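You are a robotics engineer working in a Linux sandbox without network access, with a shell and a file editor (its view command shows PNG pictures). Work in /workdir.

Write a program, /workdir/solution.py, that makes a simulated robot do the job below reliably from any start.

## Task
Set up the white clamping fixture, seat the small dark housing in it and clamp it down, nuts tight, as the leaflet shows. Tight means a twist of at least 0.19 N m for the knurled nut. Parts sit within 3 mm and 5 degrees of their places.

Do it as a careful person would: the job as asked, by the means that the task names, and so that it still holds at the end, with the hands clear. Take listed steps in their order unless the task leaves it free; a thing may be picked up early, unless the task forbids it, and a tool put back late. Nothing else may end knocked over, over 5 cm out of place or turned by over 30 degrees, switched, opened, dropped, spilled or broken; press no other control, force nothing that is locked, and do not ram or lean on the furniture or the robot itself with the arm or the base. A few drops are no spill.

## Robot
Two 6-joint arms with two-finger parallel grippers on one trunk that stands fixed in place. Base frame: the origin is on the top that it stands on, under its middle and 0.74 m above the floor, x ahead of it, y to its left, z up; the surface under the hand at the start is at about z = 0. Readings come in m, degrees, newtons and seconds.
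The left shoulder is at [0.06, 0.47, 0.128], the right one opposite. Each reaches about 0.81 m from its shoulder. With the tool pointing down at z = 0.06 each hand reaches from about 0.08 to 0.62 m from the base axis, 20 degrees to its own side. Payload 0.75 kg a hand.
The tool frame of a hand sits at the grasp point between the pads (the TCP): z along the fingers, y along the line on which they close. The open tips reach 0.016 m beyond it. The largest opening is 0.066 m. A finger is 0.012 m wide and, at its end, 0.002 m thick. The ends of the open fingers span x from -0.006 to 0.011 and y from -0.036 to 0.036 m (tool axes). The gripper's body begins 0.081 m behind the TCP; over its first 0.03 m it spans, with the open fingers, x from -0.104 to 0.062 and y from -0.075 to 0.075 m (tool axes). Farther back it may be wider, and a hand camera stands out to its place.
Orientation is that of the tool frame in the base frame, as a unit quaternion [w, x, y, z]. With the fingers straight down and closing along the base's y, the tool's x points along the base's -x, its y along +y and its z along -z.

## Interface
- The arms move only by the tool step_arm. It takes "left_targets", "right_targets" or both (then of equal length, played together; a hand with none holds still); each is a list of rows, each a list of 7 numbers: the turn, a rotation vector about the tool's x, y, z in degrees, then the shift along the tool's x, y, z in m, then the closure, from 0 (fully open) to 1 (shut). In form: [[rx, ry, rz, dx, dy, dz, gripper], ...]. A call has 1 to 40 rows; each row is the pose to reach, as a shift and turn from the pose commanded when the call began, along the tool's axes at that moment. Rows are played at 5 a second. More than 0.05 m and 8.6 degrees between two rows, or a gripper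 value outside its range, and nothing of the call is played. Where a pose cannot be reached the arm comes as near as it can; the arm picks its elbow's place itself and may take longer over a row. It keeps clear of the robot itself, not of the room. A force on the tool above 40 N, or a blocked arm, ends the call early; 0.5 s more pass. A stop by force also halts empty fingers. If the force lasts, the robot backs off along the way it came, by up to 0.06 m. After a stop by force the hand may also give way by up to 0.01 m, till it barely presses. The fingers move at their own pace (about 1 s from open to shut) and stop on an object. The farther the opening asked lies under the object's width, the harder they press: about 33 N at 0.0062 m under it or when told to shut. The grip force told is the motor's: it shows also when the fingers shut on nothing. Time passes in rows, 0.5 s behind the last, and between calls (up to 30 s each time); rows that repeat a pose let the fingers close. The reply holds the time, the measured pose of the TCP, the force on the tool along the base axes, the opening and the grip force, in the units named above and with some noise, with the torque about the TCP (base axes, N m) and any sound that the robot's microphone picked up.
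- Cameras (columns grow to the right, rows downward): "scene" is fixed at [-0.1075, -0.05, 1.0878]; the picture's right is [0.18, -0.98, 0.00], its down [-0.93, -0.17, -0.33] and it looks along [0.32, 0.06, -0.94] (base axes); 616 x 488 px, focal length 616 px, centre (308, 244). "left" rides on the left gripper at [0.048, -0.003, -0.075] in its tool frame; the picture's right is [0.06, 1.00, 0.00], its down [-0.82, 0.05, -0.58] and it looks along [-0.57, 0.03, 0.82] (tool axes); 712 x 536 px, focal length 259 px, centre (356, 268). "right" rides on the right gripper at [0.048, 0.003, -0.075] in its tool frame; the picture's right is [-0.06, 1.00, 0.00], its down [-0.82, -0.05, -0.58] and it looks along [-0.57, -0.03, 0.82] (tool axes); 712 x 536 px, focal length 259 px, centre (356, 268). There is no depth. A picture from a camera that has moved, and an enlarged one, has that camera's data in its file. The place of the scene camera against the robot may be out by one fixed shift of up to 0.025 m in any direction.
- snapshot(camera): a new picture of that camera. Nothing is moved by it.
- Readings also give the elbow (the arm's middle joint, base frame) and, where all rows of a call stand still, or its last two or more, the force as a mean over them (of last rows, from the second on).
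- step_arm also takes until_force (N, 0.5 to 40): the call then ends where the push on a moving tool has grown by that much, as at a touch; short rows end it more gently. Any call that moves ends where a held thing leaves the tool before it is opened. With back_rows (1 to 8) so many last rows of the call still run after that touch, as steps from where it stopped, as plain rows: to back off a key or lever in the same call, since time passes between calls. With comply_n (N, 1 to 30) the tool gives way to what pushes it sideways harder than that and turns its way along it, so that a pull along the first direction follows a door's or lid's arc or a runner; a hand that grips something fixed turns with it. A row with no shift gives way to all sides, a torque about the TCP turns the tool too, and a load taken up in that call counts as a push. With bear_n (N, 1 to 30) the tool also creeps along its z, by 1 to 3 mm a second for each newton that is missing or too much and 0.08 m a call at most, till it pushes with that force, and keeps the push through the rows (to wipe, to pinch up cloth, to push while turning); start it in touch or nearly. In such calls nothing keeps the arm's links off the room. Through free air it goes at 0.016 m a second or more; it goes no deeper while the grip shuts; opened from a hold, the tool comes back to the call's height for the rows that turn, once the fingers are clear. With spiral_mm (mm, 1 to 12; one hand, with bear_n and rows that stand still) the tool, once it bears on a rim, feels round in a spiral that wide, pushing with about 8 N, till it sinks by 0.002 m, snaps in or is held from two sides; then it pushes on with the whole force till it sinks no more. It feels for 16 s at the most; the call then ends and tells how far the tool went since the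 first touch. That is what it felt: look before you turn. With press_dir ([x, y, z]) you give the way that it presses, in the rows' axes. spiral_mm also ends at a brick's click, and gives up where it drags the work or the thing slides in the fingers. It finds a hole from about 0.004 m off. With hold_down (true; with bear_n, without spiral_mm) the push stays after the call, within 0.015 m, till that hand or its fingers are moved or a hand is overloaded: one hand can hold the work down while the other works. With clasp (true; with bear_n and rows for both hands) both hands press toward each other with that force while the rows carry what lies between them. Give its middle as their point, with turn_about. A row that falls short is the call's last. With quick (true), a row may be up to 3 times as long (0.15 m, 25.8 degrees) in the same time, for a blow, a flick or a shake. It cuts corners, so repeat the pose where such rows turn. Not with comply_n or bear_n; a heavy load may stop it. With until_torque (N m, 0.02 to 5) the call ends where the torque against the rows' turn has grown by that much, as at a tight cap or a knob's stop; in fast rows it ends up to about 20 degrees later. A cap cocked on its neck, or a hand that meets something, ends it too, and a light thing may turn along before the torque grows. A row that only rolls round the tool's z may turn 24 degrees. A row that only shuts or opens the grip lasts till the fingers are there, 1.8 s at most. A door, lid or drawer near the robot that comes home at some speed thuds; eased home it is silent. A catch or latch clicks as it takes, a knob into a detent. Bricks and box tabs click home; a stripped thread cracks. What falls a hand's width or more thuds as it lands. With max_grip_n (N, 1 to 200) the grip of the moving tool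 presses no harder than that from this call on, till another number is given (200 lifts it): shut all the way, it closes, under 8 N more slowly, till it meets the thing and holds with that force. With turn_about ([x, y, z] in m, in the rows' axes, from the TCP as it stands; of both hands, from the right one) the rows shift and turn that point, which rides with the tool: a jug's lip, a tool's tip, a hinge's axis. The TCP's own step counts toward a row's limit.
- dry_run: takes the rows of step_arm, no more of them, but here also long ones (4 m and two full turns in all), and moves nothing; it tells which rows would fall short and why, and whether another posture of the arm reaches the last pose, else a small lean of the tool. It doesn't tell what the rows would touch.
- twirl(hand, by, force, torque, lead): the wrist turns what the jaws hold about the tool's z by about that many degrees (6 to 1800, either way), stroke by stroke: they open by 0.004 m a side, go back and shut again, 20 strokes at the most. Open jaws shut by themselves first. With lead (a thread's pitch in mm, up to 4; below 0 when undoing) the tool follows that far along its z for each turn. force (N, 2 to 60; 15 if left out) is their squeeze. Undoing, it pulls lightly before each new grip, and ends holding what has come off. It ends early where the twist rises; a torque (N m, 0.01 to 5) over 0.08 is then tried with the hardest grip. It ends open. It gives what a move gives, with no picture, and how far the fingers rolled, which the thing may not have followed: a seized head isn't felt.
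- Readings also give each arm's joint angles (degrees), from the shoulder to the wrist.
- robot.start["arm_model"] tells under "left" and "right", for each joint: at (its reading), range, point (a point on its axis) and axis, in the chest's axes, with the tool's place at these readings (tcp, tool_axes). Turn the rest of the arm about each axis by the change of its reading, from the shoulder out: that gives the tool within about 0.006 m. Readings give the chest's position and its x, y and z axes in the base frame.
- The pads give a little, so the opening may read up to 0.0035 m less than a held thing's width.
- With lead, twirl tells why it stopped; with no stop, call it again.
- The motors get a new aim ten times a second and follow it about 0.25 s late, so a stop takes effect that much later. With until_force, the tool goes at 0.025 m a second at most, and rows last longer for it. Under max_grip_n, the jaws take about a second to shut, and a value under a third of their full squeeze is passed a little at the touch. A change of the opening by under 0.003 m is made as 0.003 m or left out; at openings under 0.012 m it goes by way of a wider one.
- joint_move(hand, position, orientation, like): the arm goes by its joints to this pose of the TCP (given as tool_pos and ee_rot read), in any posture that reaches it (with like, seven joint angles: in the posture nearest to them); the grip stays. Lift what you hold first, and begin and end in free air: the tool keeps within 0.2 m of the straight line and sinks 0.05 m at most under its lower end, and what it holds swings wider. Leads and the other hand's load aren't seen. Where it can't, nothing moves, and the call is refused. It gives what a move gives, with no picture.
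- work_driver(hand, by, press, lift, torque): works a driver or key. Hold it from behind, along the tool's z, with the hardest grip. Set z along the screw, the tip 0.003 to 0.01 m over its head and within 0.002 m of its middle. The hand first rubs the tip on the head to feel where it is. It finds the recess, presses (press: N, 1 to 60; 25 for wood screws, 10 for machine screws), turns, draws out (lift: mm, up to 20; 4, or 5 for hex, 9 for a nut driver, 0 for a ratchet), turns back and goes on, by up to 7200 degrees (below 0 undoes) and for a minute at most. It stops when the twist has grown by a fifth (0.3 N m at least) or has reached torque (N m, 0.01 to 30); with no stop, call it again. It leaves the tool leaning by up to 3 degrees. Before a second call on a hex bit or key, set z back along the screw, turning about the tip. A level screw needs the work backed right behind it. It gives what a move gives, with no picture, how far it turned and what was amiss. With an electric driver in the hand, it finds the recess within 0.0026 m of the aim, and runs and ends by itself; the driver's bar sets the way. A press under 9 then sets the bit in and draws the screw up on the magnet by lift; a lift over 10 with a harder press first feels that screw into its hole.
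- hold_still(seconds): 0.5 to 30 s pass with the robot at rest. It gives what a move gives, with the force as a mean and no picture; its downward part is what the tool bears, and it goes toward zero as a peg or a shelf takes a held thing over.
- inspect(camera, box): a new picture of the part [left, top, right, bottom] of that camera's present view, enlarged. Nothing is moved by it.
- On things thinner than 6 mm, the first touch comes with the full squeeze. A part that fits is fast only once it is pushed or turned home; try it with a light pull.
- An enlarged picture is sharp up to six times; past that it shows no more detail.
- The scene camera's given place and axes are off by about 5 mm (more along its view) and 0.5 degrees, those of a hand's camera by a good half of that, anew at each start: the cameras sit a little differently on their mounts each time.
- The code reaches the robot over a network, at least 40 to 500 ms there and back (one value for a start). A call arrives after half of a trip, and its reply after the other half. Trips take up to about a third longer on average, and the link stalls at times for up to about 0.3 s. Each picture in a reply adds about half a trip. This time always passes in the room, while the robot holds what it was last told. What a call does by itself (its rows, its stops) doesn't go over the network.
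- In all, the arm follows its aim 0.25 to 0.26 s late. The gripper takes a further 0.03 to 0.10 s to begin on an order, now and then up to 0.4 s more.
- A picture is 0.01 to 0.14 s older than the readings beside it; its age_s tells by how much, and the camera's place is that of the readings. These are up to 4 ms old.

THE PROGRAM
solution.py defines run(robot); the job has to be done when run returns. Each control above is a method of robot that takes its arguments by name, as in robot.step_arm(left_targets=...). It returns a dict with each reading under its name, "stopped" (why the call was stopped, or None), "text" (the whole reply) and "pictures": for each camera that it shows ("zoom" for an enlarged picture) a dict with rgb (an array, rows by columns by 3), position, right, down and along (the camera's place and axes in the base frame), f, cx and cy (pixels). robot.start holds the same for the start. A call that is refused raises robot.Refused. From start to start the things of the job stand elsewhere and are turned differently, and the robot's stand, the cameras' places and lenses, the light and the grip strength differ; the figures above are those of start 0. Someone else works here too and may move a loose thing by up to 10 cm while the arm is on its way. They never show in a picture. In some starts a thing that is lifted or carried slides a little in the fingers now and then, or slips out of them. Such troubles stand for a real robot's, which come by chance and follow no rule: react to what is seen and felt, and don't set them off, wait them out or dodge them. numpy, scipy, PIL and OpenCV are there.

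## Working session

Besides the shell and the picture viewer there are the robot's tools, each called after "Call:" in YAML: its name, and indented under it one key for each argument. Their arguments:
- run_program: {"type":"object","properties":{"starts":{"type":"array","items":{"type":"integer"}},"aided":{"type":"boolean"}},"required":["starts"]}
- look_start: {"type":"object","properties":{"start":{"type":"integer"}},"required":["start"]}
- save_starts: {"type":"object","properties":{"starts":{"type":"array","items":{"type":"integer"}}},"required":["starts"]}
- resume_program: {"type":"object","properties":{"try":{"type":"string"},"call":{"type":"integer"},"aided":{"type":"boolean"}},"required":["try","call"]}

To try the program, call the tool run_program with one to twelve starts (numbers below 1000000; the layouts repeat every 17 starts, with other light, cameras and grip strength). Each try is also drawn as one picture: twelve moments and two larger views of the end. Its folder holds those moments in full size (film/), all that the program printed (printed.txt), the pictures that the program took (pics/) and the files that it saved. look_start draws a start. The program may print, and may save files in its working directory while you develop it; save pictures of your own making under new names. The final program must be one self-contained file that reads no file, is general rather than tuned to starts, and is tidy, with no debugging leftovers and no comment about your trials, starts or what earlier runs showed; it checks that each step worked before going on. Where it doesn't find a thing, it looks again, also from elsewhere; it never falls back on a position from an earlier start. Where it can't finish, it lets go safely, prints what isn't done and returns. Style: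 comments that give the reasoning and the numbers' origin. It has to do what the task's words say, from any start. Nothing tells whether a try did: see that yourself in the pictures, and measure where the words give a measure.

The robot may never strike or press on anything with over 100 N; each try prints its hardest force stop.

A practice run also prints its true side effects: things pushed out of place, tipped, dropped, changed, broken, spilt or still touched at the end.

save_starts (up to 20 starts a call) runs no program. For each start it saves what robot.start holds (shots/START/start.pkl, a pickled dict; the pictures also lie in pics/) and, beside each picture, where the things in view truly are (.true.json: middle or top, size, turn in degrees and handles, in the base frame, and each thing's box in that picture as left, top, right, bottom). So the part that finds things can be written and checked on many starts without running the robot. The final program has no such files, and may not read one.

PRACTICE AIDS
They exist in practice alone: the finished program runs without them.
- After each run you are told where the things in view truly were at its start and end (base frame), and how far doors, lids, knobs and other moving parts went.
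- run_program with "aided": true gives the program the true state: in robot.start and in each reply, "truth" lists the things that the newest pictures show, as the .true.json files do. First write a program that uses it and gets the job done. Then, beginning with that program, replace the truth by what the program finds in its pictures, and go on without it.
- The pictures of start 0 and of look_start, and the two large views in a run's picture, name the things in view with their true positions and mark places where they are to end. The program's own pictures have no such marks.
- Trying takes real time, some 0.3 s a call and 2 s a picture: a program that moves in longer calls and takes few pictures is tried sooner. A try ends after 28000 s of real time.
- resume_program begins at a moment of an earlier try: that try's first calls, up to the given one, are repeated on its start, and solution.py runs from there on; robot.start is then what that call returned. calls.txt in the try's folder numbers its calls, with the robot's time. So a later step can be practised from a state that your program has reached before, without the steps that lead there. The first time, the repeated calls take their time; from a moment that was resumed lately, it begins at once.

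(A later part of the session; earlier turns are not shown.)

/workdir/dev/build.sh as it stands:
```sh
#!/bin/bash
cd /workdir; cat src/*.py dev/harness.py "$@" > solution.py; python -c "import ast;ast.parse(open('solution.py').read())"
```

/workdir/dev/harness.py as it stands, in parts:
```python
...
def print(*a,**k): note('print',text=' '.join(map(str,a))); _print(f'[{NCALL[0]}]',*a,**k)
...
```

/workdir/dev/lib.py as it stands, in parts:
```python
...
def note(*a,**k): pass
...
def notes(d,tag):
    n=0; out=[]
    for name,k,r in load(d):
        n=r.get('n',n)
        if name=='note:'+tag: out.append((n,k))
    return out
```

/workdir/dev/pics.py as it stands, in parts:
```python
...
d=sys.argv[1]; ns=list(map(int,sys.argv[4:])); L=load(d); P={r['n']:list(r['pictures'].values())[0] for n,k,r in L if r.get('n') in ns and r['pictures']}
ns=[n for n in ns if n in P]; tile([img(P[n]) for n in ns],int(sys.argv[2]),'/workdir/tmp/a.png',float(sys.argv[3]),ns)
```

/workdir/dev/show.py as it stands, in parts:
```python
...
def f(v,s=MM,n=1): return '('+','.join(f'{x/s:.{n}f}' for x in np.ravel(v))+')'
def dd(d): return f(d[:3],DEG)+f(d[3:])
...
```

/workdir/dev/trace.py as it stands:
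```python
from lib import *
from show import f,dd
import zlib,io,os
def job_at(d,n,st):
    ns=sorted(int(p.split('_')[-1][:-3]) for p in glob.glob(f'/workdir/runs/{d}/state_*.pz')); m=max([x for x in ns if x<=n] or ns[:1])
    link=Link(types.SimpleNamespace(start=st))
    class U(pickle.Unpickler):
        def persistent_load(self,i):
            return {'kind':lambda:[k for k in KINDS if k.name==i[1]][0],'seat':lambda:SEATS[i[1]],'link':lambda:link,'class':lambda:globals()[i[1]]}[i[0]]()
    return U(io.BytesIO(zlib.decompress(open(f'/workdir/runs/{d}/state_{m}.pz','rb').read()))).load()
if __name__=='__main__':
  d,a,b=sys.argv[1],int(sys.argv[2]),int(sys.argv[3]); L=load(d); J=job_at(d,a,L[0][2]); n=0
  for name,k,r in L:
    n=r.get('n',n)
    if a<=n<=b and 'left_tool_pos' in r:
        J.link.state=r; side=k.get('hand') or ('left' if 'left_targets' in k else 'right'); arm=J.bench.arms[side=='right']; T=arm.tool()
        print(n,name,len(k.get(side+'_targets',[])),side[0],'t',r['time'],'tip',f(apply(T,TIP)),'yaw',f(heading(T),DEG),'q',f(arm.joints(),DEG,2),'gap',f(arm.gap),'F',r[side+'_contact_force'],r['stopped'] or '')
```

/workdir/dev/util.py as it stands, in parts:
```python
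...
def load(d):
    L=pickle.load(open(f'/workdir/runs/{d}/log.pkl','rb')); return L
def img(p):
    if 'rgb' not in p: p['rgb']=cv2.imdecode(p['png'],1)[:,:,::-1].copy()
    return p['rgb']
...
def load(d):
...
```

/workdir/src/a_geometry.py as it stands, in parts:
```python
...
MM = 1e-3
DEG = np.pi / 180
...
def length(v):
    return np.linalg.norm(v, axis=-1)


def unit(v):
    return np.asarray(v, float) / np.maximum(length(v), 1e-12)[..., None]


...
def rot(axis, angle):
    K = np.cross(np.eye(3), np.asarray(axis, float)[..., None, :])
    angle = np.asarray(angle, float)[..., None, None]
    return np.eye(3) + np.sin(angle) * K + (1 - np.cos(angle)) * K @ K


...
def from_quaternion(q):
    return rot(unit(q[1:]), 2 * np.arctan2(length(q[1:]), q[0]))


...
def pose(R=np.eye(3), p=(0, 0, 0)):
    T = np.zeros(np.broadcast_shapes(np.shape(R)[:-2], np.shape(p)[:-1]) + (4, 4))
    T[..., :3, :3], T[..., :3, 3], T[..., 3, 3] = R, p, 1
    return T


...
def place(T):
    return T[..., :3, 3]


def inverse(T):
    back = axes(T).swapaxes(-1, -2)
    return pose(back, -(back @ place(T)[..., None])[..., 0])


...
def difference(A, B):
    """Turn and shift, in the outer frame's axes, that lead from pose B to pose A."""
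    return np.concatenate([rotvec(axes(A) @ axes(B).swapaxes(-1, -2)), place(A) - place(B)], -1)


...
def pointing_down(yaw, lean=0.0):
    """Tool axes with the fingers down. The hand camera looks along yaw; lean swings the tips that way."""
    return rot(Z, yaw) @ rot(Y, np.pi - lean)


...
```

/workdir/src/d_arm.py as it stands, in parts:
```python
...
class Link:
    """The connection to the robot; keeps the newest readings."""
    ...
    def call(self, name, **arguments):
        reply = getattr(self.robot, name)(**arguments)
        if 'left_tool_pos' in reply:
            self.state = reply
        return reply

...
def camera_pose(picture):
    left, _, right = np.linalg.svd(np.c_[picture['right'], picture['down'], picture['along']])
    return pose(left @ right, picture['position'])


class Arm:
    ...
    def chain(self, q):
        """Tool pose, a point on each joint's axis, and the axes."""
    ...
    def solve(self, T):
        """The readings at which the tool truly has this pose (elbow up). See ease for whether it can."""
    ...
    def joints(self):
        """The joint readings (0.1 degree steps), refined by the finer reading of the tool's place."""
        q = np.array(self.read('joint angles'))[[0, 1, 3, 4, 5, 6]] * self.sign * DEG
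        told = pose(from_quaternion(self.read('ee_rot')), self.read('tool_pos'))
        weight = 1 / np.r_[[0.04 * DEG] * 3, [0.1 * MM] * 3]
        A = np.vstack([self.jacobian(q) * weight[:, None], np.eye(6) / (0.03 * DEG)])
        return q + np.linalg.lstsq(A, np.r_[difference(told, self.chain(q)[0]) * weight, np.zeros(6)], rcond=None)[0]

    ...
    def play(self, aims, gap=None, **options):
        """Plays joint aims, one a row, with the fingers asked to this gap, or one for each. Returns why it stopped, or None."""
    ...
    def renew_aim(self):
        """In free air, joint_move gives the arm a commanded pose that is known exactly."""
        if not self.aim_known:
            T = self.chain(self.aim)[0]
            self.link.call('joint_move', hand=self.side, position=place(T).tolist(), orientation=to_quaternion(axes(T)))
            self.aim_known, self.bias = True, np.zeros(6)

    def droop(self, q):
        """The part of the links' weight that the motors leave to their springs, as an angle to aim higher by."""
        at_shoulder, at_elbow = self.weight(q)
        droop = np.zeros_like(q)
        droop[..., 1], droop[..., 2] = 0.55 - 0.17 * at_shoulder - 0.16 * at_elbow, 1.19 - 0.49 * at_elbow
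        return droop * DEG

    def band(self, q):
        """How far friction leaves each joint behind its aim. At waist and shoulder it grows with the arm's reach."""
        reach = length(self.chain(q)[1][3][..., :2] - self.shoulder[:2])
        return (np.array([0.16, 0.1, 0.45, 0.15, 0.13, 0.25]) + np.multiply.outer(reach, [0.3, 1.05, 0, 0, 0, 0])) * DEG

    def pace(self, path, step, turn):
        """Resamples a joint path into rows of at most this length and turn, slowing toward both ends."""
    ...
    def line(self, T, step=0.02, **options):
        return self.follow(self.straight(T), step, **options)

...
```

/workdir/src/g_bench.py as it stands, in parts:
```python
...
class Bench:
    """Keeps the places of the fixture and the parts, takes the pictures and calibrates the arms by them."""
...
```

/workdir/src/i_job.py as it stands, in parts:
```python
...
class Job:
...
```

```bash
cd /workdir/dev; cat > t15.py <<'E'
from lib import *
from show import f
from trace import job_at
d=sys.argv[1]; a,b=map(int,sys.argv[2:4])
L=load(d); J=job_at(d,a,L[0][2]); n=0; prev={}; tr=None
for name,k,r in L:
    n=r.get('n',n)
    if name=='note:trim': tr=k['error']
    if 'left_tool_pos' in r:
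        J.link.state=r; q={A.side:A.joints() for A in J.bench.arms}
        side='left' if 'left_targets' in k else 'right' if 'right_targets' in k else None
        if side and a<=n<=b and tr is not None:
            A=J.bench.arms[side=='right']; row=np.array(k[side+'_targets'][-1]); T0=A.chain(prev[side])[0]
            T1=T0@pose(rot(unit(row[:3]),length(row[:3])*DEG),row[3:6]); c=A.calibration; A.calibration=c*0; dq=A.solve(T1)-A.solve(T0); A.calibration=c
            print(n,side[0],len(k[side+'_targets']),'err',f(tr[1:]),'daim',f(dq,DEG,2),'dq',f(q[side]-prev[side],DEG,2),'F',r[side+'_contact_force'])
        if side: tr=None
        prev=q
E
python t15.py 012_start10 40 260 | cut -c1-170
```

```text
45 r 2 err (0.8,-0.0) daim (-0.00,-0.00,0.00,-0.41,-0.24,-0.73) dq (0.03,0.11,0.04,-0.43,-0.12,-0.29) F [0.1, -0.3, 0.9]
46 r 2 err (-0.1,1.0) daim (0.00,-0.00,0.00,0.32,-0.13,-0.05) dq (0.03,-0.01,0.10,0.33,-0.42,-0.20) F [0.5, 0.1, 0.6]
47 r 6 err (0.2,-0.3) daim (-0.01,1.97,0.97,0.85,-2.38,-1.69) dq (-0.01,1.72,0.96,0.81,-2.10,-1.69) F [-0.2, -0.5, 0.9]
60 r 2 err (0.4,0.6) daim (0.00,0.00,0.00,0.03,-0.21,0.43) dq (-0.01,-0.01,0.13,-0.31,-0.11,0.53) F [0.9, 0.8, 1.2]
61 r 2 err (0.1,1.6) daim (-0.00,0.00,0.00,0.31,-0.24,-0.47) dq (0.01,0.10,0.05,0.31,-0.33,-0.12) F [0.2, 1.2, 1.0]
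62 r 6 err (0.3,0.4) daim (-0.01,2.32,1.54,-0.57,-3.47,1.10) dq (-0.22,2.29,1.50,-0.29,-3.68,0.51) F [0.3, -0.1, 1.7]
71 r 2 err (0.0,-0.7) daim (0.00,0.00,0.00,-0.44,0.47,0.62) dq (-0.02,0.02,0.24,-0.13,0.05,0.15) F [-0.2, 0.4, -0.1]
72 r 2 err (1.1,0.9) daim (0.00,-0.00,0.00,-0.03,-0.68,0.03) dq (-0.01,0.08,0.02,-0.06,-0.08,0.13) F [-0.7, 0.3, -1.7]
73 r 2 err (0.9,1.0) daim (-0.00,0.00,-0.00,0.03,-0.07,-0.49) dq (0.01,0.00,-0.01,0.00,-0.00,0.00) F [-1.4, -0.3, -1.1]
83 r 2 err (-1.7,0.6) daim (0.00,0.00,0.00,0.74,0.15,-0.31) dq (-0.04,0.06,0.10,0.72,0.07,-0.60) F [-1.8, -2.2, 0.1]
84 r 5 err (0.5,-0.2) daim (0.00,0.11,1.46,-0.02,-1.71,0.34) dq (0.00,0.37,1.53,0.00,-1.75,0.12) F [0.4, 0.4, 0.5]
97 r 2 err (1.8,0.5) daim (0.00,0.00,0.00,-0.45,-0.55,0.92) dq (-0.09,0.42,0.01,-0.48,-0.08,0.61) F [-0.4, -0.8, 0.4]
98 r 2 err (1.2,2.1) daim (0.00,-0.00,0.00,0.45,-0.26,-0.66) dq (-0.10,0.03,-0.02,0.60,-0.54,-0.69) F [-0.1, 0.9, 0.8]
99 r 2 err (0.6,-0.2) daim (0.00,1.40,0.62,-0.06,-1.33,0.44) dq (-0.03,0.58,0.31,-0.07,-0.88,0.33) F [-2.9, -0.8, 16.1]
108 r 2 err (-0.7,0.5) daim (0.00,0.00,-0.00,0.10,0.36,-0.18) dq (-0.18,-0.02,0.19,0.52,-0.00,-0.49) F [1.5, 0.3, -0.1]
109 r 2 err (0.7,1.0) daim (0.00,0.00,0.00,0.32,-0.64,-0.32) dq (-0.03,0.04,0.07,0.60,-0.43,-0.44) F [-1.1, 0.3, 0.7]
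110 r 2 err (1.1,-1.0) daim (0.00,0.00,0.00,-0.28,-0.16,0.47) dq (-0.17,-0.00,0.09,-0.04,-0.43,0.01) F [0.5, -0.2, -0.3]
120 r 5 err (-0.8,0.2) daim (0.00,0.71,0.93,0.00,-1.73,-0.01) dq (0.02,0.79,0.65,-0.01,-1.46,0.02) F [-0.3, 0.2, 4.3]
129 r 2 err (-0.3,0.5) daim (-0.00,0.00,-0.00,0.10,-0.03,-0.20) dq (-0.10,-0.02,0.07,0.41,-0.04,-0.60) F [-0.8, -0.2, 0.0]
130 r 7 err (0.3,0.0) daim (-0.00,0.05,2.24,0.00,-2.39,-0.32) dq (-0.02,0.17,1.84,0.01,-1.97,-0.08) F [0.7, 0.6, 0.5]
140 r 5 err (-0.3,0.4) daim (0.00,0.99,0.74,0.00,-1.75,-0.00) dq (0.00,0.85,0.78,0.00,-1.68,0.02) F [0.5, 0.3, 7.2]
149 r 2 err (0.2,0.6) daim (0.00,-0.00,0.00,0.22,-0.08,0.31) dq (0.01,0.02,0.00,0.11,-0.03,0.10) F [0.2, 0.7, 0.9]
150 r 7 err (0.2,0.1) daim (-0.01,0.41,2.05,-0.00,-2.29,-0.00) dq (-0.00,0.33,1.97,0.04,-2.40,-0.04) F [-0.1, 0.2, 0.1]
160 r 2 err (0.3,1.6) daim (-0.00,0.00,0.00,0.64,-0.36,-0.37) dq (-0.07,0.24,0.04,0.52,-0.52,-0.50) F [0.1, 0.6, 0.8]
161 r 7 err (0.7,-0.0) daim (0.01,3.51,1.99,0.40,-5.20,-0.42) dq (-0.05,3.12,1.71,0.01,-4.58,-0.19) F [-0.9, -0.8, 10.4]
170 r 8 err (-0.3,-0.2) daim (-0.01,0.13,3.41,0.00,-3.01,-0.03) dq (-0.06,0.29,2.51,0.03,-2.72,-0.14) F [-0.1, 0.1, 1.3]
182 r 2 err (1.5,0.2) daim (0.00,0.00,0.00,-0.21,-0.36,0.38) dq (0.05,-0.03,0.03,-0.44,-0.07,0.77) F [1.5, 1.9, -1.1]
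183 r 7 err (0.4,0.9) daim (0.01,3.08,2.38,-0.28,-3.58,1.28) dq (0.05,1.69,1.99,-0.16,-3.49,0.93) F [0.6, 0.2, 2.7]
192 r 2 err (0.3,1.6) daim (-0.00,0.00,0.00,0.63,-0.18,-0.03) dq (0.21,-0.11,0.27,0.33,-0.49,0.22) F [3.2, 0.8, 0.4]
193 r 2 err (1.0,-0.9) daim (0.00,0.00,0.00,-0.70,-0.32,0.35) dq (-0.03,-0.13,0.17,-0.24,-0.55,-0.01) F [2.6, 0.2, -0.3]
194 r 2 err (-0.4,-0.7) daim (-0.00,-0.00,0.00,0.03,0.02,0.02) dq (0.02,-0.01,0.01,-0.05,0.01,0.02) F [1.7, 0.5, -0.1]
200 r 7 err (0.0,-0.2) daim (0.01,1.22,2.07,-0.35,-2.50,0.73) dq (0.18,0.46,1.91,-0.58,-2.11,0.83) F [0.8, 0.2, 0.7]
210 r 6 err (-0.6,-0.3) daim (-0.00,1.13,2.41,0.01,-3.56,-0.02) dq (-0.12,0.91,2.49,0.10,-3.47,-0.38) F [0.0, 0.0, 0.3]
220 r 2 err (1.9,2.9) daim (-0.00,0.00,0.00,0.36,-0.46,-0.89) dq (0.02,0.08,0.04,0.01,-0.13,0.00) F [-0.1, 0.2, -5.2]
221 r 2 err (1.8,2.5) daim (0.00,-0.00,0.00,-0.03,-0.07,0.03) dq (-0.02,0.20,0.11,0.40,-0.67,-0.63) F [2.0, 0.9, -4.2]
222 r 2 err (0.7,-0.8) daim (-0.00,-0.00,0.00,-0.30,-0.04,0.49) dq (-0.03,-0.03,0.04,-0.25,0.08,0.23) F [1.1, 0.6, -5.3]
233 r 5 err (-0.8,-0.9) daim (0.00,2.15,1.13,0.40,-3.24,-0.31) dq (-0.13,2.22,1.15,0.60,-3.29,-0.99) F [-0.1, 0.0, 1.3]
242 r 2 err (-0.8,0.1) daim (0.00,0.00,0.00,0.38,0.35,0.02) dq (0.05,-0.01,0.02,0.39,0.15,0.11) F [3.2, 2.6, -0.8]
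243 r 2 err (0.9,-0.8) daim (0.00,0.00,0.00,-0.40,-0.04,0.05) dq (0.02,-0.04,0.07,-0.13,0.06,-0.03) F [3.1, 2.5, -0.5]
244 r 2 err (1.1,-0.2) daim (0.00,0.00,0.00,-0.03,-0.33,0.01) dq (-0.03,-0.08,0.11,-0.09,-0.48,0.03) F [2.3, 2.2, -0.6]
255 r 5 err (-0.1,-0.6) daim (-0.01,0.99,0.64,-0.13,-1.60,-0.19) dq (0.03,0.84,0.95,0.15,-1.73,-0.07) F [1.1, -0.4, 0.8]
```

```bash
cd /workdir/dev; cat > t16.py <<'E'
from lib import *
from show import f
from trace import job_at
d=sys.argv[1]; a,b=map(int,sys.argv[2:4])
L=load(d); J=job_at(d,a,L[0][2]); n=0; prev={}; lag=None; t0=0
for name,k,r in L:
    n=r.get('n',n)
    if name=='note:lag': lag=k
    if 'left_tool_pos' in r:
        J.link.state=r; q={A.side:A.joints() for A in J.bench.arms}
        side='left' if 'left_targets' in k else 'right' if 'right_targets' in k else None
        if side and a<=n<=b:
            row=np.array(k[side+'_targets'][-1])
            if np.abs(row[:6]).max()<1e-5 and row[6]==0:
                print(n,side[0],'dt %.1f'%(r['time']-t0),'dq',f(q[side]-prev[side],DEG,2),'last dq',f(last,DEG,1))
            other='left' if side=='right' else 'right'
        if side and side in prev: last=q[side]-prev[side]
        prev=q; t0=r['time']
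print([ (n,list(r.keys())[:6]) for n,k,r in L if n in('snapshot','inspect')][:2])
E
python t16.py 012_start10 40 400 | cut -c1-200; head -30 ../runs/012_start10/calls.txt | cut -c1-150
```

```text
77 r dt 1.6 dq (0.01,-0.02,-0.33,0.01,0.42,-0.01) last dq (-0.0,-3.4,-3.0,0.6,6.0,-0.9)
114 r dt 1.4 dq (-0.01,-0.20,-0.07,0.01,-0.01,-0.01) last dq (0.0,-2.5,-1.9,0.7,4.4,-1.0)
134 r dt 1.5 dq (0.00,-0.03,-0.04,-0.03,-0.02,0.00) last dq (0.1,-3.3,-16.1,-0.2,19.2,0.3)
154 r dt 1.8 dq (0.01,0.01,-0.40,0.08,0.18,-0.48) last dq (0.2,-5.0,-14.9,-0.2,19.6,0.1)
174 r dt 1.7 dq (-0.00,-0.05,0.00,0.03,-0.10,0.00) last dq (0.0,-2.9,-15.3,0.1,18.2,0.4)
204 r dt 1.8 dq (0.02,-0.01,-0.29,-0.36,0.10,0.10) last dq (-0.3,-5.9,-14.8,3.6,20.1,-6.0)
227 r dt 1.9 dq (0.02,-0.07,-0.23,0.02,0.18,0.01) last dq (0.0,-2.3,-6.8,-0.1,8.0,0.3)
249 r dt 1.7 dq (-0.03,-0.21,-0.03,0.08,-0.01,0.10) last dq (0.0,-0.8,-9.0,-0.1,9.7,0.2)
271 r dt 1.7 dq (-0.13,-0.08,-0.09,0.05,0.07,-0.05) last dq (-0.1,-1.1,-8.6,-0.1,9.8,0.2)
299 r dt 1.6 dq (0.00,-0.04,-0.03,0.02,-0.01,0.00) last dq (-0.0,-0.2,-7.1,-0.0,7.3,0.6)
323 r dt 1.5 dq (-0.20,-0.02,-0.19,0.18,0.22,-0.20) last dq (-0.0,-1.1,-5.8,-0.6,6.7,1.4)
348 r dt 1.8 dq (0.01,-0.05,-0.01,-0.01,-0.07,-0.06) last dq (0.0,-0.9,-6.2,-0.3,7.1,1.6)
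381 r dt 1.5 dq (0.01,-0.18,-0.05,0.07,-0.13,0.00) last dq (-0.0,-1.1,-6.7,-0.2,7.6,0.0)
[('inspect', ['stopped', 'text', '2.76 times; it has an f, cx and cy of its own', 'truth', 'pictures', 'n']), ('inspect', ['stopped', 'text', '2.76 times; it has an f, cx and cy of its own', 'truth', 
1 1.1 s joint_move
2 3.6 s step_arm
3 4.0 s inspect
4 5.6 s joint_move
5 8.1 s step_arm
6 8.5 s inspect
7 9.3 s snapshot
8 17.8 s step_arm
9 18.2 s snapshot
10 22.4 s step_arm
11 22.8 s snapshot
12 27.1 s step_arm
13 27.5 s snapshot
14 30.9 s step_arm
15 31.4 s snapshot
16 35.8 s step_arm
17 36.4 s snapshot
18 44.9 s step_arm
19 45.3 s snapshot
20 51.5 s step_arm
21 54.6 s step_arm
22 55.0 s snapshot
23 59.1 s step_arm
24 59.5 s snapshot
25 63.7 s step_arm
26 64.1 s snapshot
27 67.8 s step_arm
28 68.2 s snapshot
29 72.8 s step_arm
30 73.2 s snapshot
```

```bash
cd /workdir/dev; cat > t17.py <<'E'
from lib import *
from show import f,dd
d=sys.argv[1]
L=load(d); st=L[0][2]
def told(r,s): return pose(from_quaternion(r[s+'_ee_rot']),r[s+'_tool_pos'])
B=Bench(Link(types.SimpleNamespace(start={**st,'pictures':{c:dict(p,rgb=img(p)) for c,p in st['pictures'].items()}})))
M={A.side:inverse(A.chain(A.joints())[0])@camera_pose(st['pictures'][A.side]) for A in B.arms}
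out=[]
for name,k,r in L[1:]:
    if 'left_tool_pos' in r: B.link.state=r
    if name in('inspect','snapshot') and k['camera']!='scene':
        s=k['camera']; p=list(r['pictures'].values())[0]; A=B.arms[s=='right']
        e=difference(camera_pose(p)@inverse(M[s]),A.chain(A.joints())[0]); out.append(e)
        if len(out)%8==0: print(r['n'],s,dd(e),p.get('age_s'))
out=np.array(out); print(np.sqrt((out**2).mean(0))/([DEG]*3+[MM]*3)); print({k:v for k,v in p.items() if k not in('png','truth')})
E
python t17.py 012_start10 | cut -c1-400
```

```text
19 left (0.1,-0.0,0.1)(0.5,0.1,0.4) 0.046
51 right (-0.1,0.0,-0.0)(-0.1,-0.3,0.0) 0.033
81 right (-0.2,0.2,0.0)(-1.4,-2.4,-0.1) 0.045
116 right (-0.0,0.2,-0.0)(-2.2,-1.2,0.3) 0.04
144 right (-0.2,0.2,-0.0)(-1.2,-2.2,0.4) 0.033
168 right (-0.0,0.1,-0.1)(-0.2,-0.2,-0.1) 0.053
197 right (-0.0,0.0,0.0)(-0.2,-0.0,0.6) 0.044
219 right (-0.2,0.0,-0.0)(0.2,-1.7,0.2) 0.033
251 right (0.0,-0.1,0.0)(0.3,-0.5,0.8) 0.035
279 right (-0.0,-0.0,-0.1)(-0.0,-0.4,-0.1) 0.049
313 right (-0.2,0.1,-0.0)(-0.4,-2.4,0.0) 0.023
349 right (-0.2,0.2,-0.1)(-1.1,-2.4,0.2) 0.043
385 right (-0.1,0.2,0.0)(-2.0,-1.5,0.1) 0.046
418 left (-0.1,0.0,-0.0)(-0.0,-0.1,-0.1) 0.036
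[0.111 0.133 0.048 1.164 1.393 0.406]
{'position': array([0.138, 0.052, 0.147]), 'right': array([-0.257,  0.966,  0.027]), 'down': array([0.913, 0.234, 0.336]), 'along': array([ 0.318,  0.111, -0.942]), 'f': 1052.2, 'cx': 321.5, 'cy': 568.5, 'age_s': 0.048}
```

```bash
cd /workdir; cat > dev/x3.py <<'E'
def _run(robot):
    job=Job(robot); A=job.bench.arms[1]; A.renew_aim()
    rng=np.random.default_rng(1)
    for P in ((0.3,-0.12,0.2),(0.25,-0.33,0.12)):
      q0=A.solve(pose(pointing_down(0.7),P))
      for k in range(8):
        d=rng.choice([-1,1],6)*np.array([4,3,4,4,4,6])*DEG
        A.play(list(A.pace(np.vstack([A.aim,q0-d]),.035,6*DEG))+[q0-d])
        rows=list(A.pace(np.vstack([A.aim,q0]),.02,4*DEG))
        if k>=4:
            rows+=[q0+np.sign(d)*a*np.array([.5,.7,.8,.5,.5,.6])*DEG for a in (1,1,-.8,-.8,.6,.6,-.4,-.4,.2,.2)]
        A.play(rows+[q0]); out=[A.joints()-q0]
        for j in range(6): job.link.call('hold_still',seconds=.5); out.append(A.joints()-q0)
        note('creep',d=d,out=np.array(out),dither=k>=4,droop=A.droop(q0),band=A.band(q0))
E
dev/build.sh dev/x3.py
```

```text
(no output)
```

Call:
run_program:
  starts: [10,3]

```text
start 10: the program ran to its end; ended at 221 s after 129 calls; force stops 0; side effects: none; picture: runs/016_start10/film.png
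truly, at the start (base frame, m): locating cup middle [0.063, -0.165, 0.015], turned -72.0 degrees; nose pad middle [0.45, -0.005, 0.024], turned -90.0 degrees; small axle housing middle [0.359, -0.422, 0.068], turned 0.0 degrees; brass packing piece middle [0.248, -0.055, 0.003], turned -72.0 degrees; vee saddle middle [0.209, -0.159, 0.012], turned -2.0 degrees; clamp bar middle [0.226, -0.527, 0.006], turned -135.0 degrees; brass packing piece middle [0.298, 0.012, 0.003], turned -82.0 degrees; vee saddle middle [0.468, -0.16, 0.012], turned 12.0 degrees; clamp bar middle [0.474, -0.309, 0.006], turned 49.0 degrees; thick washer middle [0.379, 0.067, 0.003], turned 87.0 degrees; thick washer middle [0.218, 0.046, 0.003], turned -20.0 degrees; thick washer middle [0.334, 0.098, 0.003], turned 127.0 degrees; thick washer middle [0.164, -0.282, 0.003], turned 20.0 degrees; knurled nut middle [0.139, 0.055, 0.01], turned 52.0 degrees; knurled nut middle [0.162, -0.107, 0.01], turned 11.0 degrees; knurled nut middle [0.243, -0.242, 0.01], turned -51.0 degrees
truly, at the end (base frame, m): locating cup middle [0.063, -0.165, 0.015], turned -72.0 degrees; nose pad middle [0.45, -0.005, 0.024], turned -90.0 degrees; small axle housing middle [0.359, -0.422, 0.068], turned 0.0 degrees; brass packing piece middle [0.248, -0.055, 0.003], turned -72.0 degrees; vee saddle middle [0.209, -0.159, 0.012], turned -2.0 degrees; clamp bar middle [0.226, -0.527, 0.006], turned -135.0 degrees; brass packing piece middle [0.298, 0.012, 0.003], turned -82.0 degrees; vee saddle middle [0.468, -0.16, 0.012], turned 12.0 degrees; clamp bar middle [0.474, -0.309, 0.006], turned 49.0 degrees; thick washer middle [0.379, 0.067, 0.003], turned 87.0 degrees; thick washer middle [0.218, 0.046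, 0.003], turned -20.0 degrees; thick washer middle [0.334, 0.098, 0.003], turned 127.0 degrees; thick washer middle [0.164, -0.282, 0.003], turned 20.0 degrees; knurled nut middle [0.139, 0.055, 0.01], turned 52.0 degrees; knurled nut middle [0.162, -0.107, 0.01], turned 11.0 degrees; knurled nut middle [0.243, -0.242, 0.01], turned -51.0 degrees

start 3: the program ran to its end; ended at 177 s after 129 calls; force stops 0; side effects: none; picture: runs/016_start3/film.png
truly, at the start (base frame, m): locating cup middle [0.174, 0.196, 0.015], turned 34.0 degrees; nose pad middle [0.45, 0.195, 0.024], turned -90.0 degrees; small axle housing middle [0.374, -0.298, 0.06], turned -34.0 degrees; brass packing piece middle [0.342, 0.136, 0.011], turned -75.0 degrees; vee saddle middle [0.23, -0.028, 0.012], turned -122.0 degrees; clamp bar middle [0.173, 0.095, 0.006], turned 141.0 degrees; brass packing piece middle [0.325, 0.226, 0.003], turned -68.0 degrees; vee saddle middle [0.112, 0.291, 0.012], turned 19.0 degrees; clamp bar middle [0.245, -0.11, 0.006], turned -98.0 degrees; thick washer middle [0.376, 0.282, 0.003], turned 111.0 degrees; thick washer middle [0.499, 0.297, 0.003], turned -152.0 degrees; thick washer middle [0.387, 0.077, 0.003], turned 4.0 degrees; thick washer middle [0.429, 0.307, 0.003], turned -132.0 degrees; knurled nut middle [0.229, -0.204, 0.01], turned 18.0 degrees; knurled nut middle [0.179, -0.18, 0.01], turned 179.0 degrees; knurled nut middle [0.212, -0.316, 0.01], turned 67.0 degrees
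truly, at the end (base frame, m): locating cup middle [0.174, 0.196, 0.015], turned 34.0 degrees; nose pad middle [0.45, 0.195, 0.024], turned -90.0 degrees; small axle housing middle [0.374, -0.298, 0.06], turned -34.0 degrees; brass packing piece middle [0.342, 0.136, 0.011], turned -75.0 degrees; vee saddle middle [0.23, -0.028, 0.012], turned -122.0 degrees; clamp bar middle [0.173, 0.095, 0.006], turned 141.0 degrees; brass packing piece middle [0.325, 0.226, 0.003], turned -68.0 degrees; vee saddle middle [0.112, 0.291, 0.012], turned 19.0 degrees; clamp bar middle [0.245, -0.11, 0.006], turned -98.0 degrees; thick washer middle [0.376, 0.282, 0.003], turned 111.0 degrees; thick washer middle [0.499, 0.297, 0.003], turned -152.0 degrees; thick washer middle [0.387, 0.077, 0.003], turned 4.0 degrees; thick washer middle [0.429, 0.307, 0.003], turned -132.0 degrees; knurled nut middle [0.229, -0.204, 0.01], turned 18.0 degrees; knurled nut middle [0.179, -0.18, 0.01], turned 179.0 degrees; knurled nut middle [0.212, -0.316, 0.01], turned 67.0 degrees
```

```bash
cd /workdir/dev; cat > t18.py <<'E'
from lib import *
import matplotlib; matplotlib.use('Agg'); import matplotlib.pyplot as plt
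fig,ax=plt.subplots(4,6,figsize=(16,10))
for r,d in enumerate(('016_start10','016_start3')):
    N=notes(d,'creep')
    for i,(n,k) in enumerate(N):
        for j in range(6):
            ax[2*r+i//8,j].plot((k['out'][:,j]+k['droop'][j])/DEG,('r' if k['d'][j]>0 else 'b')+('--' if k['dither'] else '-'))
            ax[2*r+i//8,j].axhline(k['band'][j]/DEG,c='k',lw=.3); ax[2*r+i//8,j].axhline(-k['band'][j]/DEG,c='k',lw=.3)
plt.tight_layout(); plt.savefig('/workdir/tmp/a.png',dpi=80)
E
python t18.py
```

```text
Traceback (most recent call last):
  File "/workdir/dev/t18.py", line 2, in <module>
    import matplotlib; matplotlib.use('Agg'); import matplotlib.pyplot as plt
    ^^^^^^^^^^^^^^^^^
ModuleNotFoundError: No module named 'matplotlib'
```

View /workdir/tmp/a.png

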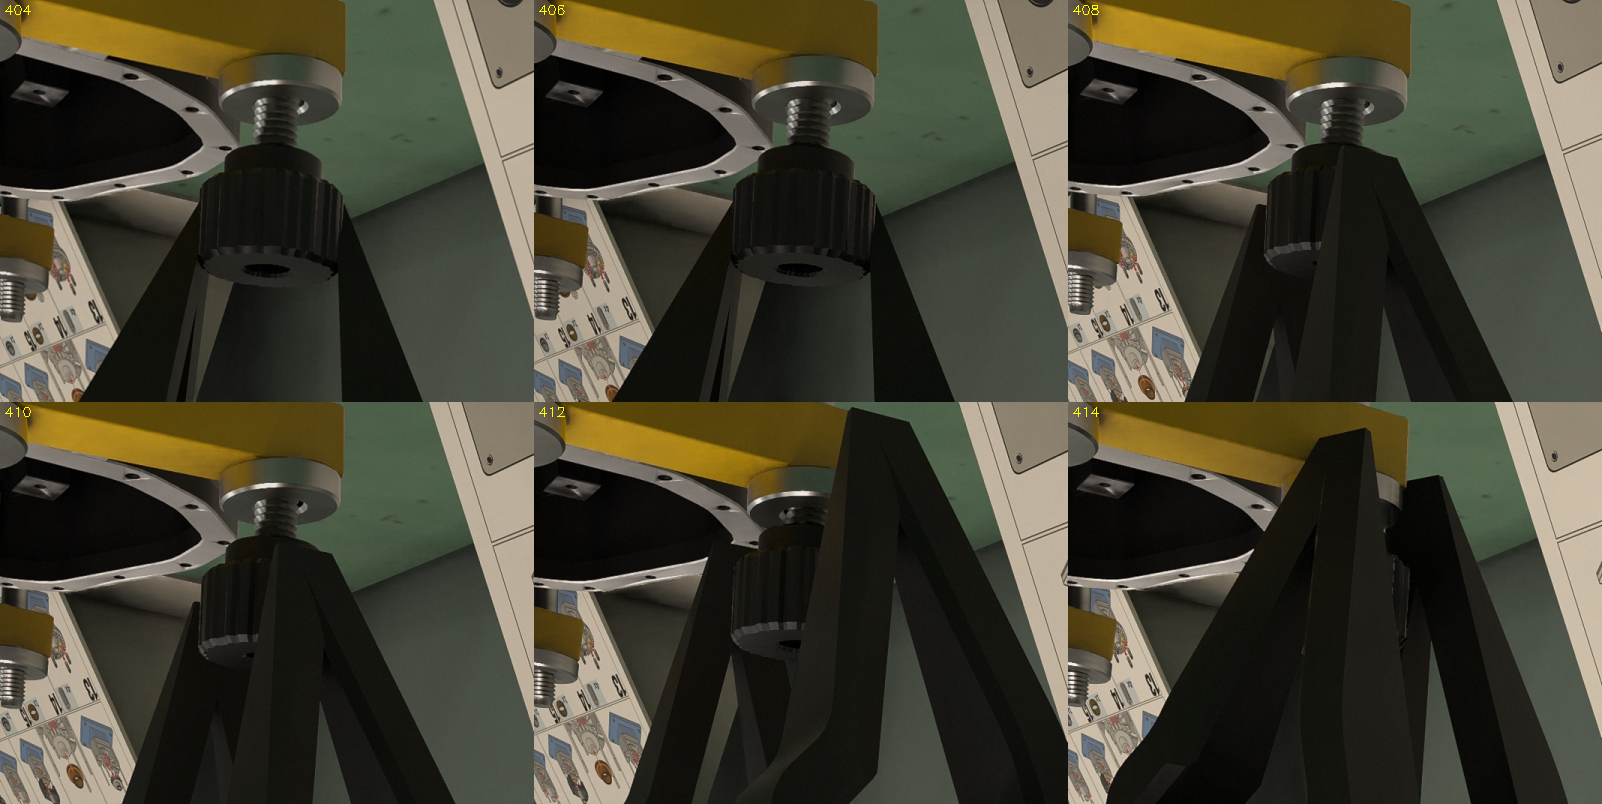

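```bash
cd /workdir/dev; cat > t18.py <<'E'
from lib import *
W,H=220,220
im=np.full((4*H,6*W,3),255,np.uint8)
for r,d in enumerate(('016_start10','016_start3')):
    N=notes(d,'creep')
    for i,(n,k) in enumerate(N):
        for j in range(6):
            y0=(2*r+i//8)*H+H/2; v=(k['out'][:,j]+k['droop'][j])/DEG; S=100
            P=np.c_[j*W+10+np.arange(7)*32,y0-v*S].astype(np.int32)
            col=((0,0,220) if k['d'][j]>0 else (220,0,0)) if not k['dither'] else ((0,160,255) if k['d'][j]>0 else (0,170,0))
            cv2.polylines(im,[P],False,col,1,cv2.LINE_AA)
            for s in (-1,0,1): cv2.line(im,(j*W,int(y0+s*k['band'][j]/DEG*S)),(j*W+W-10,int(y0+s*k['band'][j]/DEG*S)),(190,190,190),1)
cv2.imwrite('/workdir/tmp/a.png',im)
E
python t18.py
```

```text
(no output)
```

View /workdir/tmp/a.png

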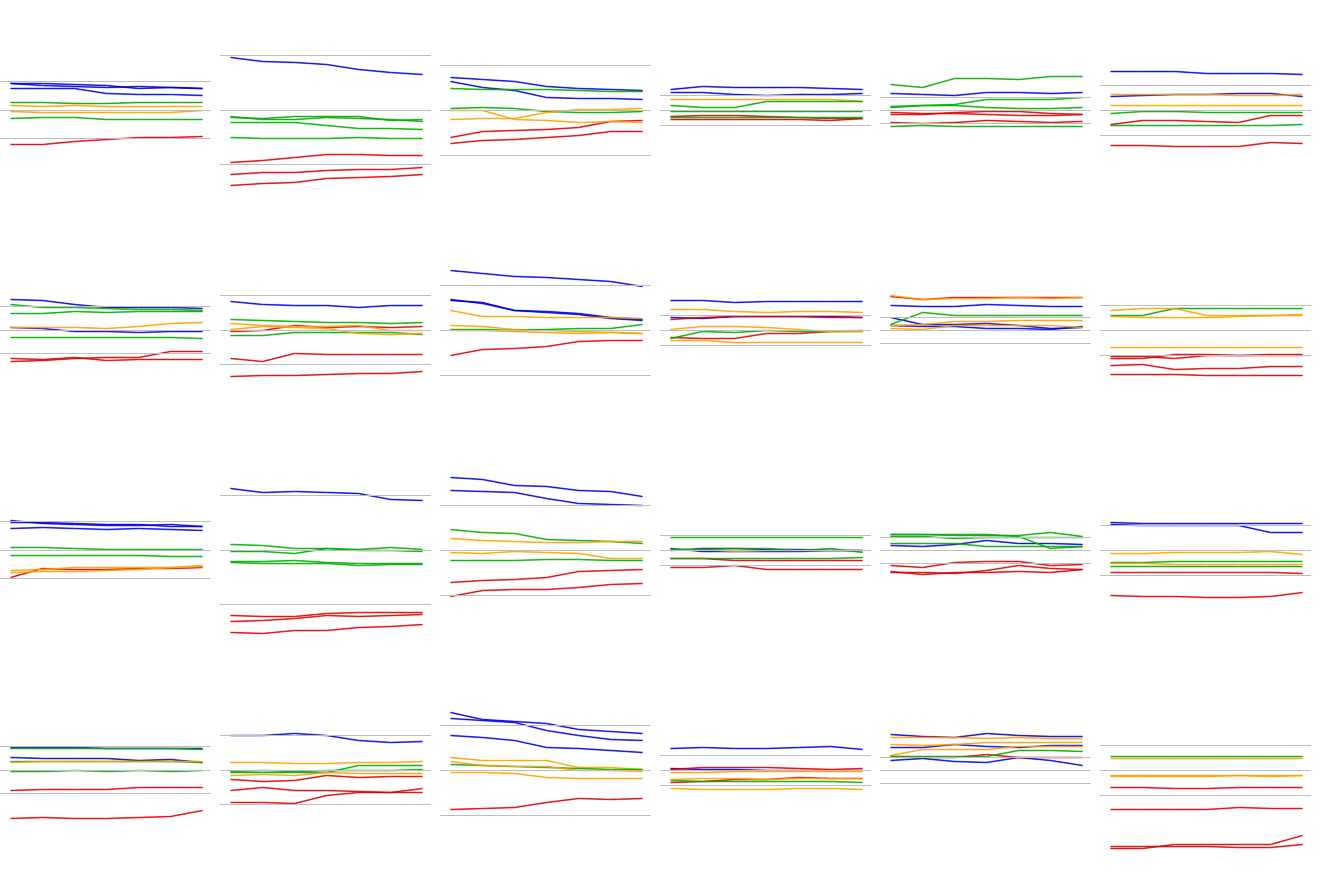

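```bash
cd /workdir/dev; cat > t17.py <<'E'
from lib import *
from show import f,dd
d=sys.argv[1]
L=load(d); st=L[0][2]
B=Bench(Link(types.SimpleNamespace(start={**st,'pictures':{c:dict(p,rgb=img(p)) for c,p in st['pictures'].items()}})))
M={A.side:inverse(A.chain(A.joints())[0])@camera_pose(st['pictures'][A.side]) for A in B.arms}
A=B.arms[1]; q0=A.joints()
for name,k,r in L[1:]:
    if not int(sys.argv[2])<=r.get('n',-1)<=int(sys.argv[3]):
        if 'left_tool_pos' in r: B.link.state=r; q0=A.joints()
        continue
    if 'left_tool_pos' in r: B.link.state=r; q=A.joints(); ex=len(k.get('right_targets',[]))
    elif k['camera']=='right':
        p=list(r['pictures'].values())[0]; q=A.solve(camera_pose(p)@inverse(M['right'])); ex=''
    else: continue
    print(r['n'],name,ex,r.get('time'),f(q-q0,DEG,2)); q0=q
E
python t17.py 012_start10 76 118 | cut -c1-400
```

```text
76 step_arm 6 162.5 (-0.01,-3.44,-3.01,0.59,6.04,-0.90)
77 step_arm 1 164.1 (0.01,-0.02,-0.33,0.01,0.42,-0.01)
78 snapshot  None (0.01,-0.31,0.37,0.14,0.09,-0.03)
79 inspect  None (-0.01,-0.01,-0.02,0.00,0.01,-0.01)
80 step_arm 21 171.0 (14.26,43.18,-72.83,3.96,22.34,-52.24)
81 inspect  None (-0.05,-0.72,1.35,0.04,-0.38,-0.04)
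82 step_arm 6 173.9 (-0.85,3.57,0.79,0.55,-4.47,-1.37)
83 step_arm 2 175.2 (-0.04,0.06,0.10,0.72,0.07,-0.60)
84 step_arm 5 177.1 (0.00,0.37,1.53,0.00,-1.75,0.12)
85 step_arm 1 178.6 (-0.02,-0.01,0.31,-0.10,-0.20,0.11)
86 step_arm 6 180.7 (-0.00,-0.24,-2.94,-0.02,2.66,-0.41)
87 step_arm 2 181.9 (0.00,-0.40,-3.90,0.00,3.73,0.00)
88 inspect  None (-0.05,-0.67,1.20,0.04,-0.30,0.01)
89 step_arm 23 188.4 (-4.73,-70.08,111.59,-3.75,-43.43,0.46)
90 inspect  None (-0.19,-0.47,0.37,0.18,0.31,-0.34)
91 step_arm 7 191.3 (1.04,4.64,1.65,-2.56,-6.42,3.24)
92 step_arm 1 192.7 (0.86,0.03,-0.04,0.03,-0.44,0.65)
93 step_arm 5 194.5 (-0.22,-5.57,-2.99,1.55,8.57,-1.92)
94 step_arm 2 196.3 (-2.40,0.27,-4.36,4.66,9.02,-4.96)
95 inspect  None (-0.17,-0.44,0.27,0.04,0.39,-0.18)
96 step_arm 6 199.3 (-0.60,7.48,3.30,-0.30,-11.09,-0.78)
97 step_arm 2 200.6 (-0.09,0.42,0.01,-0.48,-0.08,0.61)
98 step_arm 2 201.9 (-0.10,0.03,-0.02,0.60,-0.54,-0.69)
99 step_arm 2 203.2 (-0.03,0.58,0.31,-0.07,-0.88,0.33)
100 step_arm 1 204.5 (-0.52,-0.06,0.14,-0.32,0.09,-0.12)
101 step_arm 6 206.6 (0.42,-2.65,-1.34,0.29,4.22,-0.11)
102 step_arm 2 207.9 (-0.03,-2.58,-1.45,0.10,4.09,-0.09)
103 inspect  None (-0.17,-0.48,0.29,0.03,0.40,-0.23)
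104 step_arm 18 213.2 (-4.83,24.46,-32.77,-6.49,12.45,59.91)
105 inspect  None (0.04,-0.28,0.37,0.15,0.13,0.02)
106 snapshot  None (-0.01,0.01,0.01,-0.00,-0.00,-0.01)
107 step_arm 5 216.5 (-1.52,1.09,0.90,1.71,-2.24,-1.89)
108 step_arm 2 217.8 (-0.18,-0.02,0.19,0.52,-0.00,-0.49)
109 step_arm 2 219.1 (-0.03,0.04,0.07,0.60,-0.43,-0.44)
110 step_arm 2 220.5 (-0.17,-0.00,0.09,-0.04,-0.43,0.01)
111 step_arm 2 221.8 (0.01,0.03,0.41,-0.20,-0.69,0.00)
112 step_arm 1 223.0 (-0.08,-0.14,-0.06,-0.27,-0.26,-0.01)
113 step_arm 5 224.9 (0.04,-2.49,-1.93,0.68,4.38,-0.97)
114 step_arm 1 226.3 (-0.01,-0.20,-0.07,0.01,-0.01,-0.01)
115 snapshot  None (-0.00,-0.36,0.40,0.15,0.16,-0.04)
116 inspect  None (0.00,0.00,-0.03,-0.00,-0.01,0.01)
117 step_arm 19 232.9 (26.09,35.21,-51.99,7.77,18.31,-32.15)
118 inspect  None (0.00,-0.48,0.93,0.12,-0.26,0.01)
```

```bash
cd /workdir/dev; cat > t19.py <<'E'
from lib import *
from show import f,dd
d=sys.argv[1]
L=load(d); st=L[0][2]
def told(r,s): return pose(from_quaternion(r[s+'_ee_rot']),r[s+'_tool_pos'])
B=Bench(Link(types.SimpleNamespace(start={**st,'pictures':{c:dict(p,rgb=img(p)) for c,p in st['pictures'].items()}})))
M={s:inverse(told(st,s))@camera_pose(st['pictures'][s]) for s in('left','right')}; print(f(place(M['right']),n=2))
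out=[]; o2=[]
for name,k,r in L[1:]:
    if 'left_tool_pos' in r: B.link.state=r
    if name in('inspect','snapshot') and k['camera']=='right':
        s=k['camera']; p=list(r['pictures'].values())[0]; A=B.arms[1]
        e=difference(inverse(told(B.link.state,s))@camera_pose(p),M[s]); out.append(e); e2=difference(told(B.link.state,s),A.chain(A.joints())[0]); o2.append(e2)
        if len(out)%6==0: print(r['n'],s,dd(e),dd(e2),f(A.joints(),DEG,0))
for o in(out,o2): o=np.array(o)/([DEG]*3+[MM]*3); print(o.mean(0),o.std(0))
E
python t19.py 012_start10 | cut -c1-400
```

```text
(48.20,1.89,-75.05)
30 right (-0.2,-0.1,0.0)(-0.7,1.9,-0.0) (0.1,0.1,0.0)(-0.1,-0.1,0.0) (39,-5,95,-3,83,-116)
66 right (-0.2,0.0,0.0)(0.4,1.2,0.2) (0.1,-0.0,-0.0)(0.0,0.0,-0.0) (44,-13,140,-3,59,-23)
88 right (-0.1,-0.2,0.1)(-1.2,1.7,-0.3) (0.0,0.0,-0.0)(-0.0,-0.0,0.0) (51,51,38,-2,80,-141)
115 right (-0.3,-0.1,0.0)(-0.2,2.2,-0.3) (0.1,-0.0,-0.0)(-0.0,-0.1,-0.1) (37,4,114,-5,57,-89)
135 right (-0.1,-0.2,0.1)(-1.1,2.3,-0.2) (-0.0,0.0,0.0)(0.1,-0.0,0.1) (42,11,78,3,89,-133)
155 right (-0.1,-0.2,-0.1)(-1.2,2.0,-0.1) (-0.0,-0.0,-0.1)(-0.0,0.1,-0.0) (23,-6,99,2,85,-153)
175 right (-0.0,-0.0,0.1)(0.0,-0.2,-0.1) (-0.0,-0.0,0.0)(0.0,0.1,-0.1) (42,11,79,3,88,47)
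190 right (0.0,0.0,-0.0)(0.2,-0.4,-0.6) (0.1,-0.0,-0.1)(0.1,0.1,-0.0) (28,-17,114,-7,63,35)
214 right (-0.0,-0.0,-0.0)(0.6,0.0,-0.3) (-0.0,0.0,-0.0)(0.0,0.1,-0.0) (0,-7,111,3,76,-22)
231 right (0.1,-0.1,-0.0)(-1.1,-0.1,-0.3) (0.0,-0.1,-0.1)(0.0,-0.1,-0.2) (-23,-28,149,3,56,27)
253 right (0.1,-0.0,0.0)(-0.9,-0.3,0.2) (-0.1,-0.0,0.0)(0.0,-0.0,-0.1) (17,23,90,8,68,60)
275 right (-0.2,0.1,0.0)(0.9,0.3,0.1) (-0.0,-0.1,0.0)(-0.0,0.0,-0.0) (61,-18,143,3,53,20)
301 right (0.0,-0.1,0.0)(-1.3,-0.2,-0.5) (-0.0,-0.0,-0.0)(-0.1,-0.0,0.1) (38,14,75,6,87,102)
325 right (-0.0,-0.2,-0.0)(-2.0,0.7,-0.4) (-0.0,0.0,-0.1)(-0.0,0.0,0.1) (41,-2,97,11,71,150)
350 right (-0.1,-0.1,0.0)(-2.0,1.1,-0.6) (-0.1,0.1,-0.0)(0.0,0.0,0.2) (14,-6,101,12,77,153)
383 right (-0.2,0.0,-0.0)(0.5,0.6,-0.5) (0.0,-0.1,-0.1)(0.0,0.0,-0.1) (26,-12,104,2,83,-29)
406 right (-0.1,-0.1,-0.0)(0.7,1.0,-0.2) (-0.0,0.1,-0.1)(0.0,0.1,0.0) (40,16,69,2,93,-32)
[-0.086 -0.09   0.02  -0.573  0.822 -0.148] [0.124 0.099 0.048 0.838 0.948 0.385]
[ 0.004 -0.011 -0.026 -0.008  0.005 -0.012] [0.041 0.045 0.035 0.053 0.057 0.057]
```

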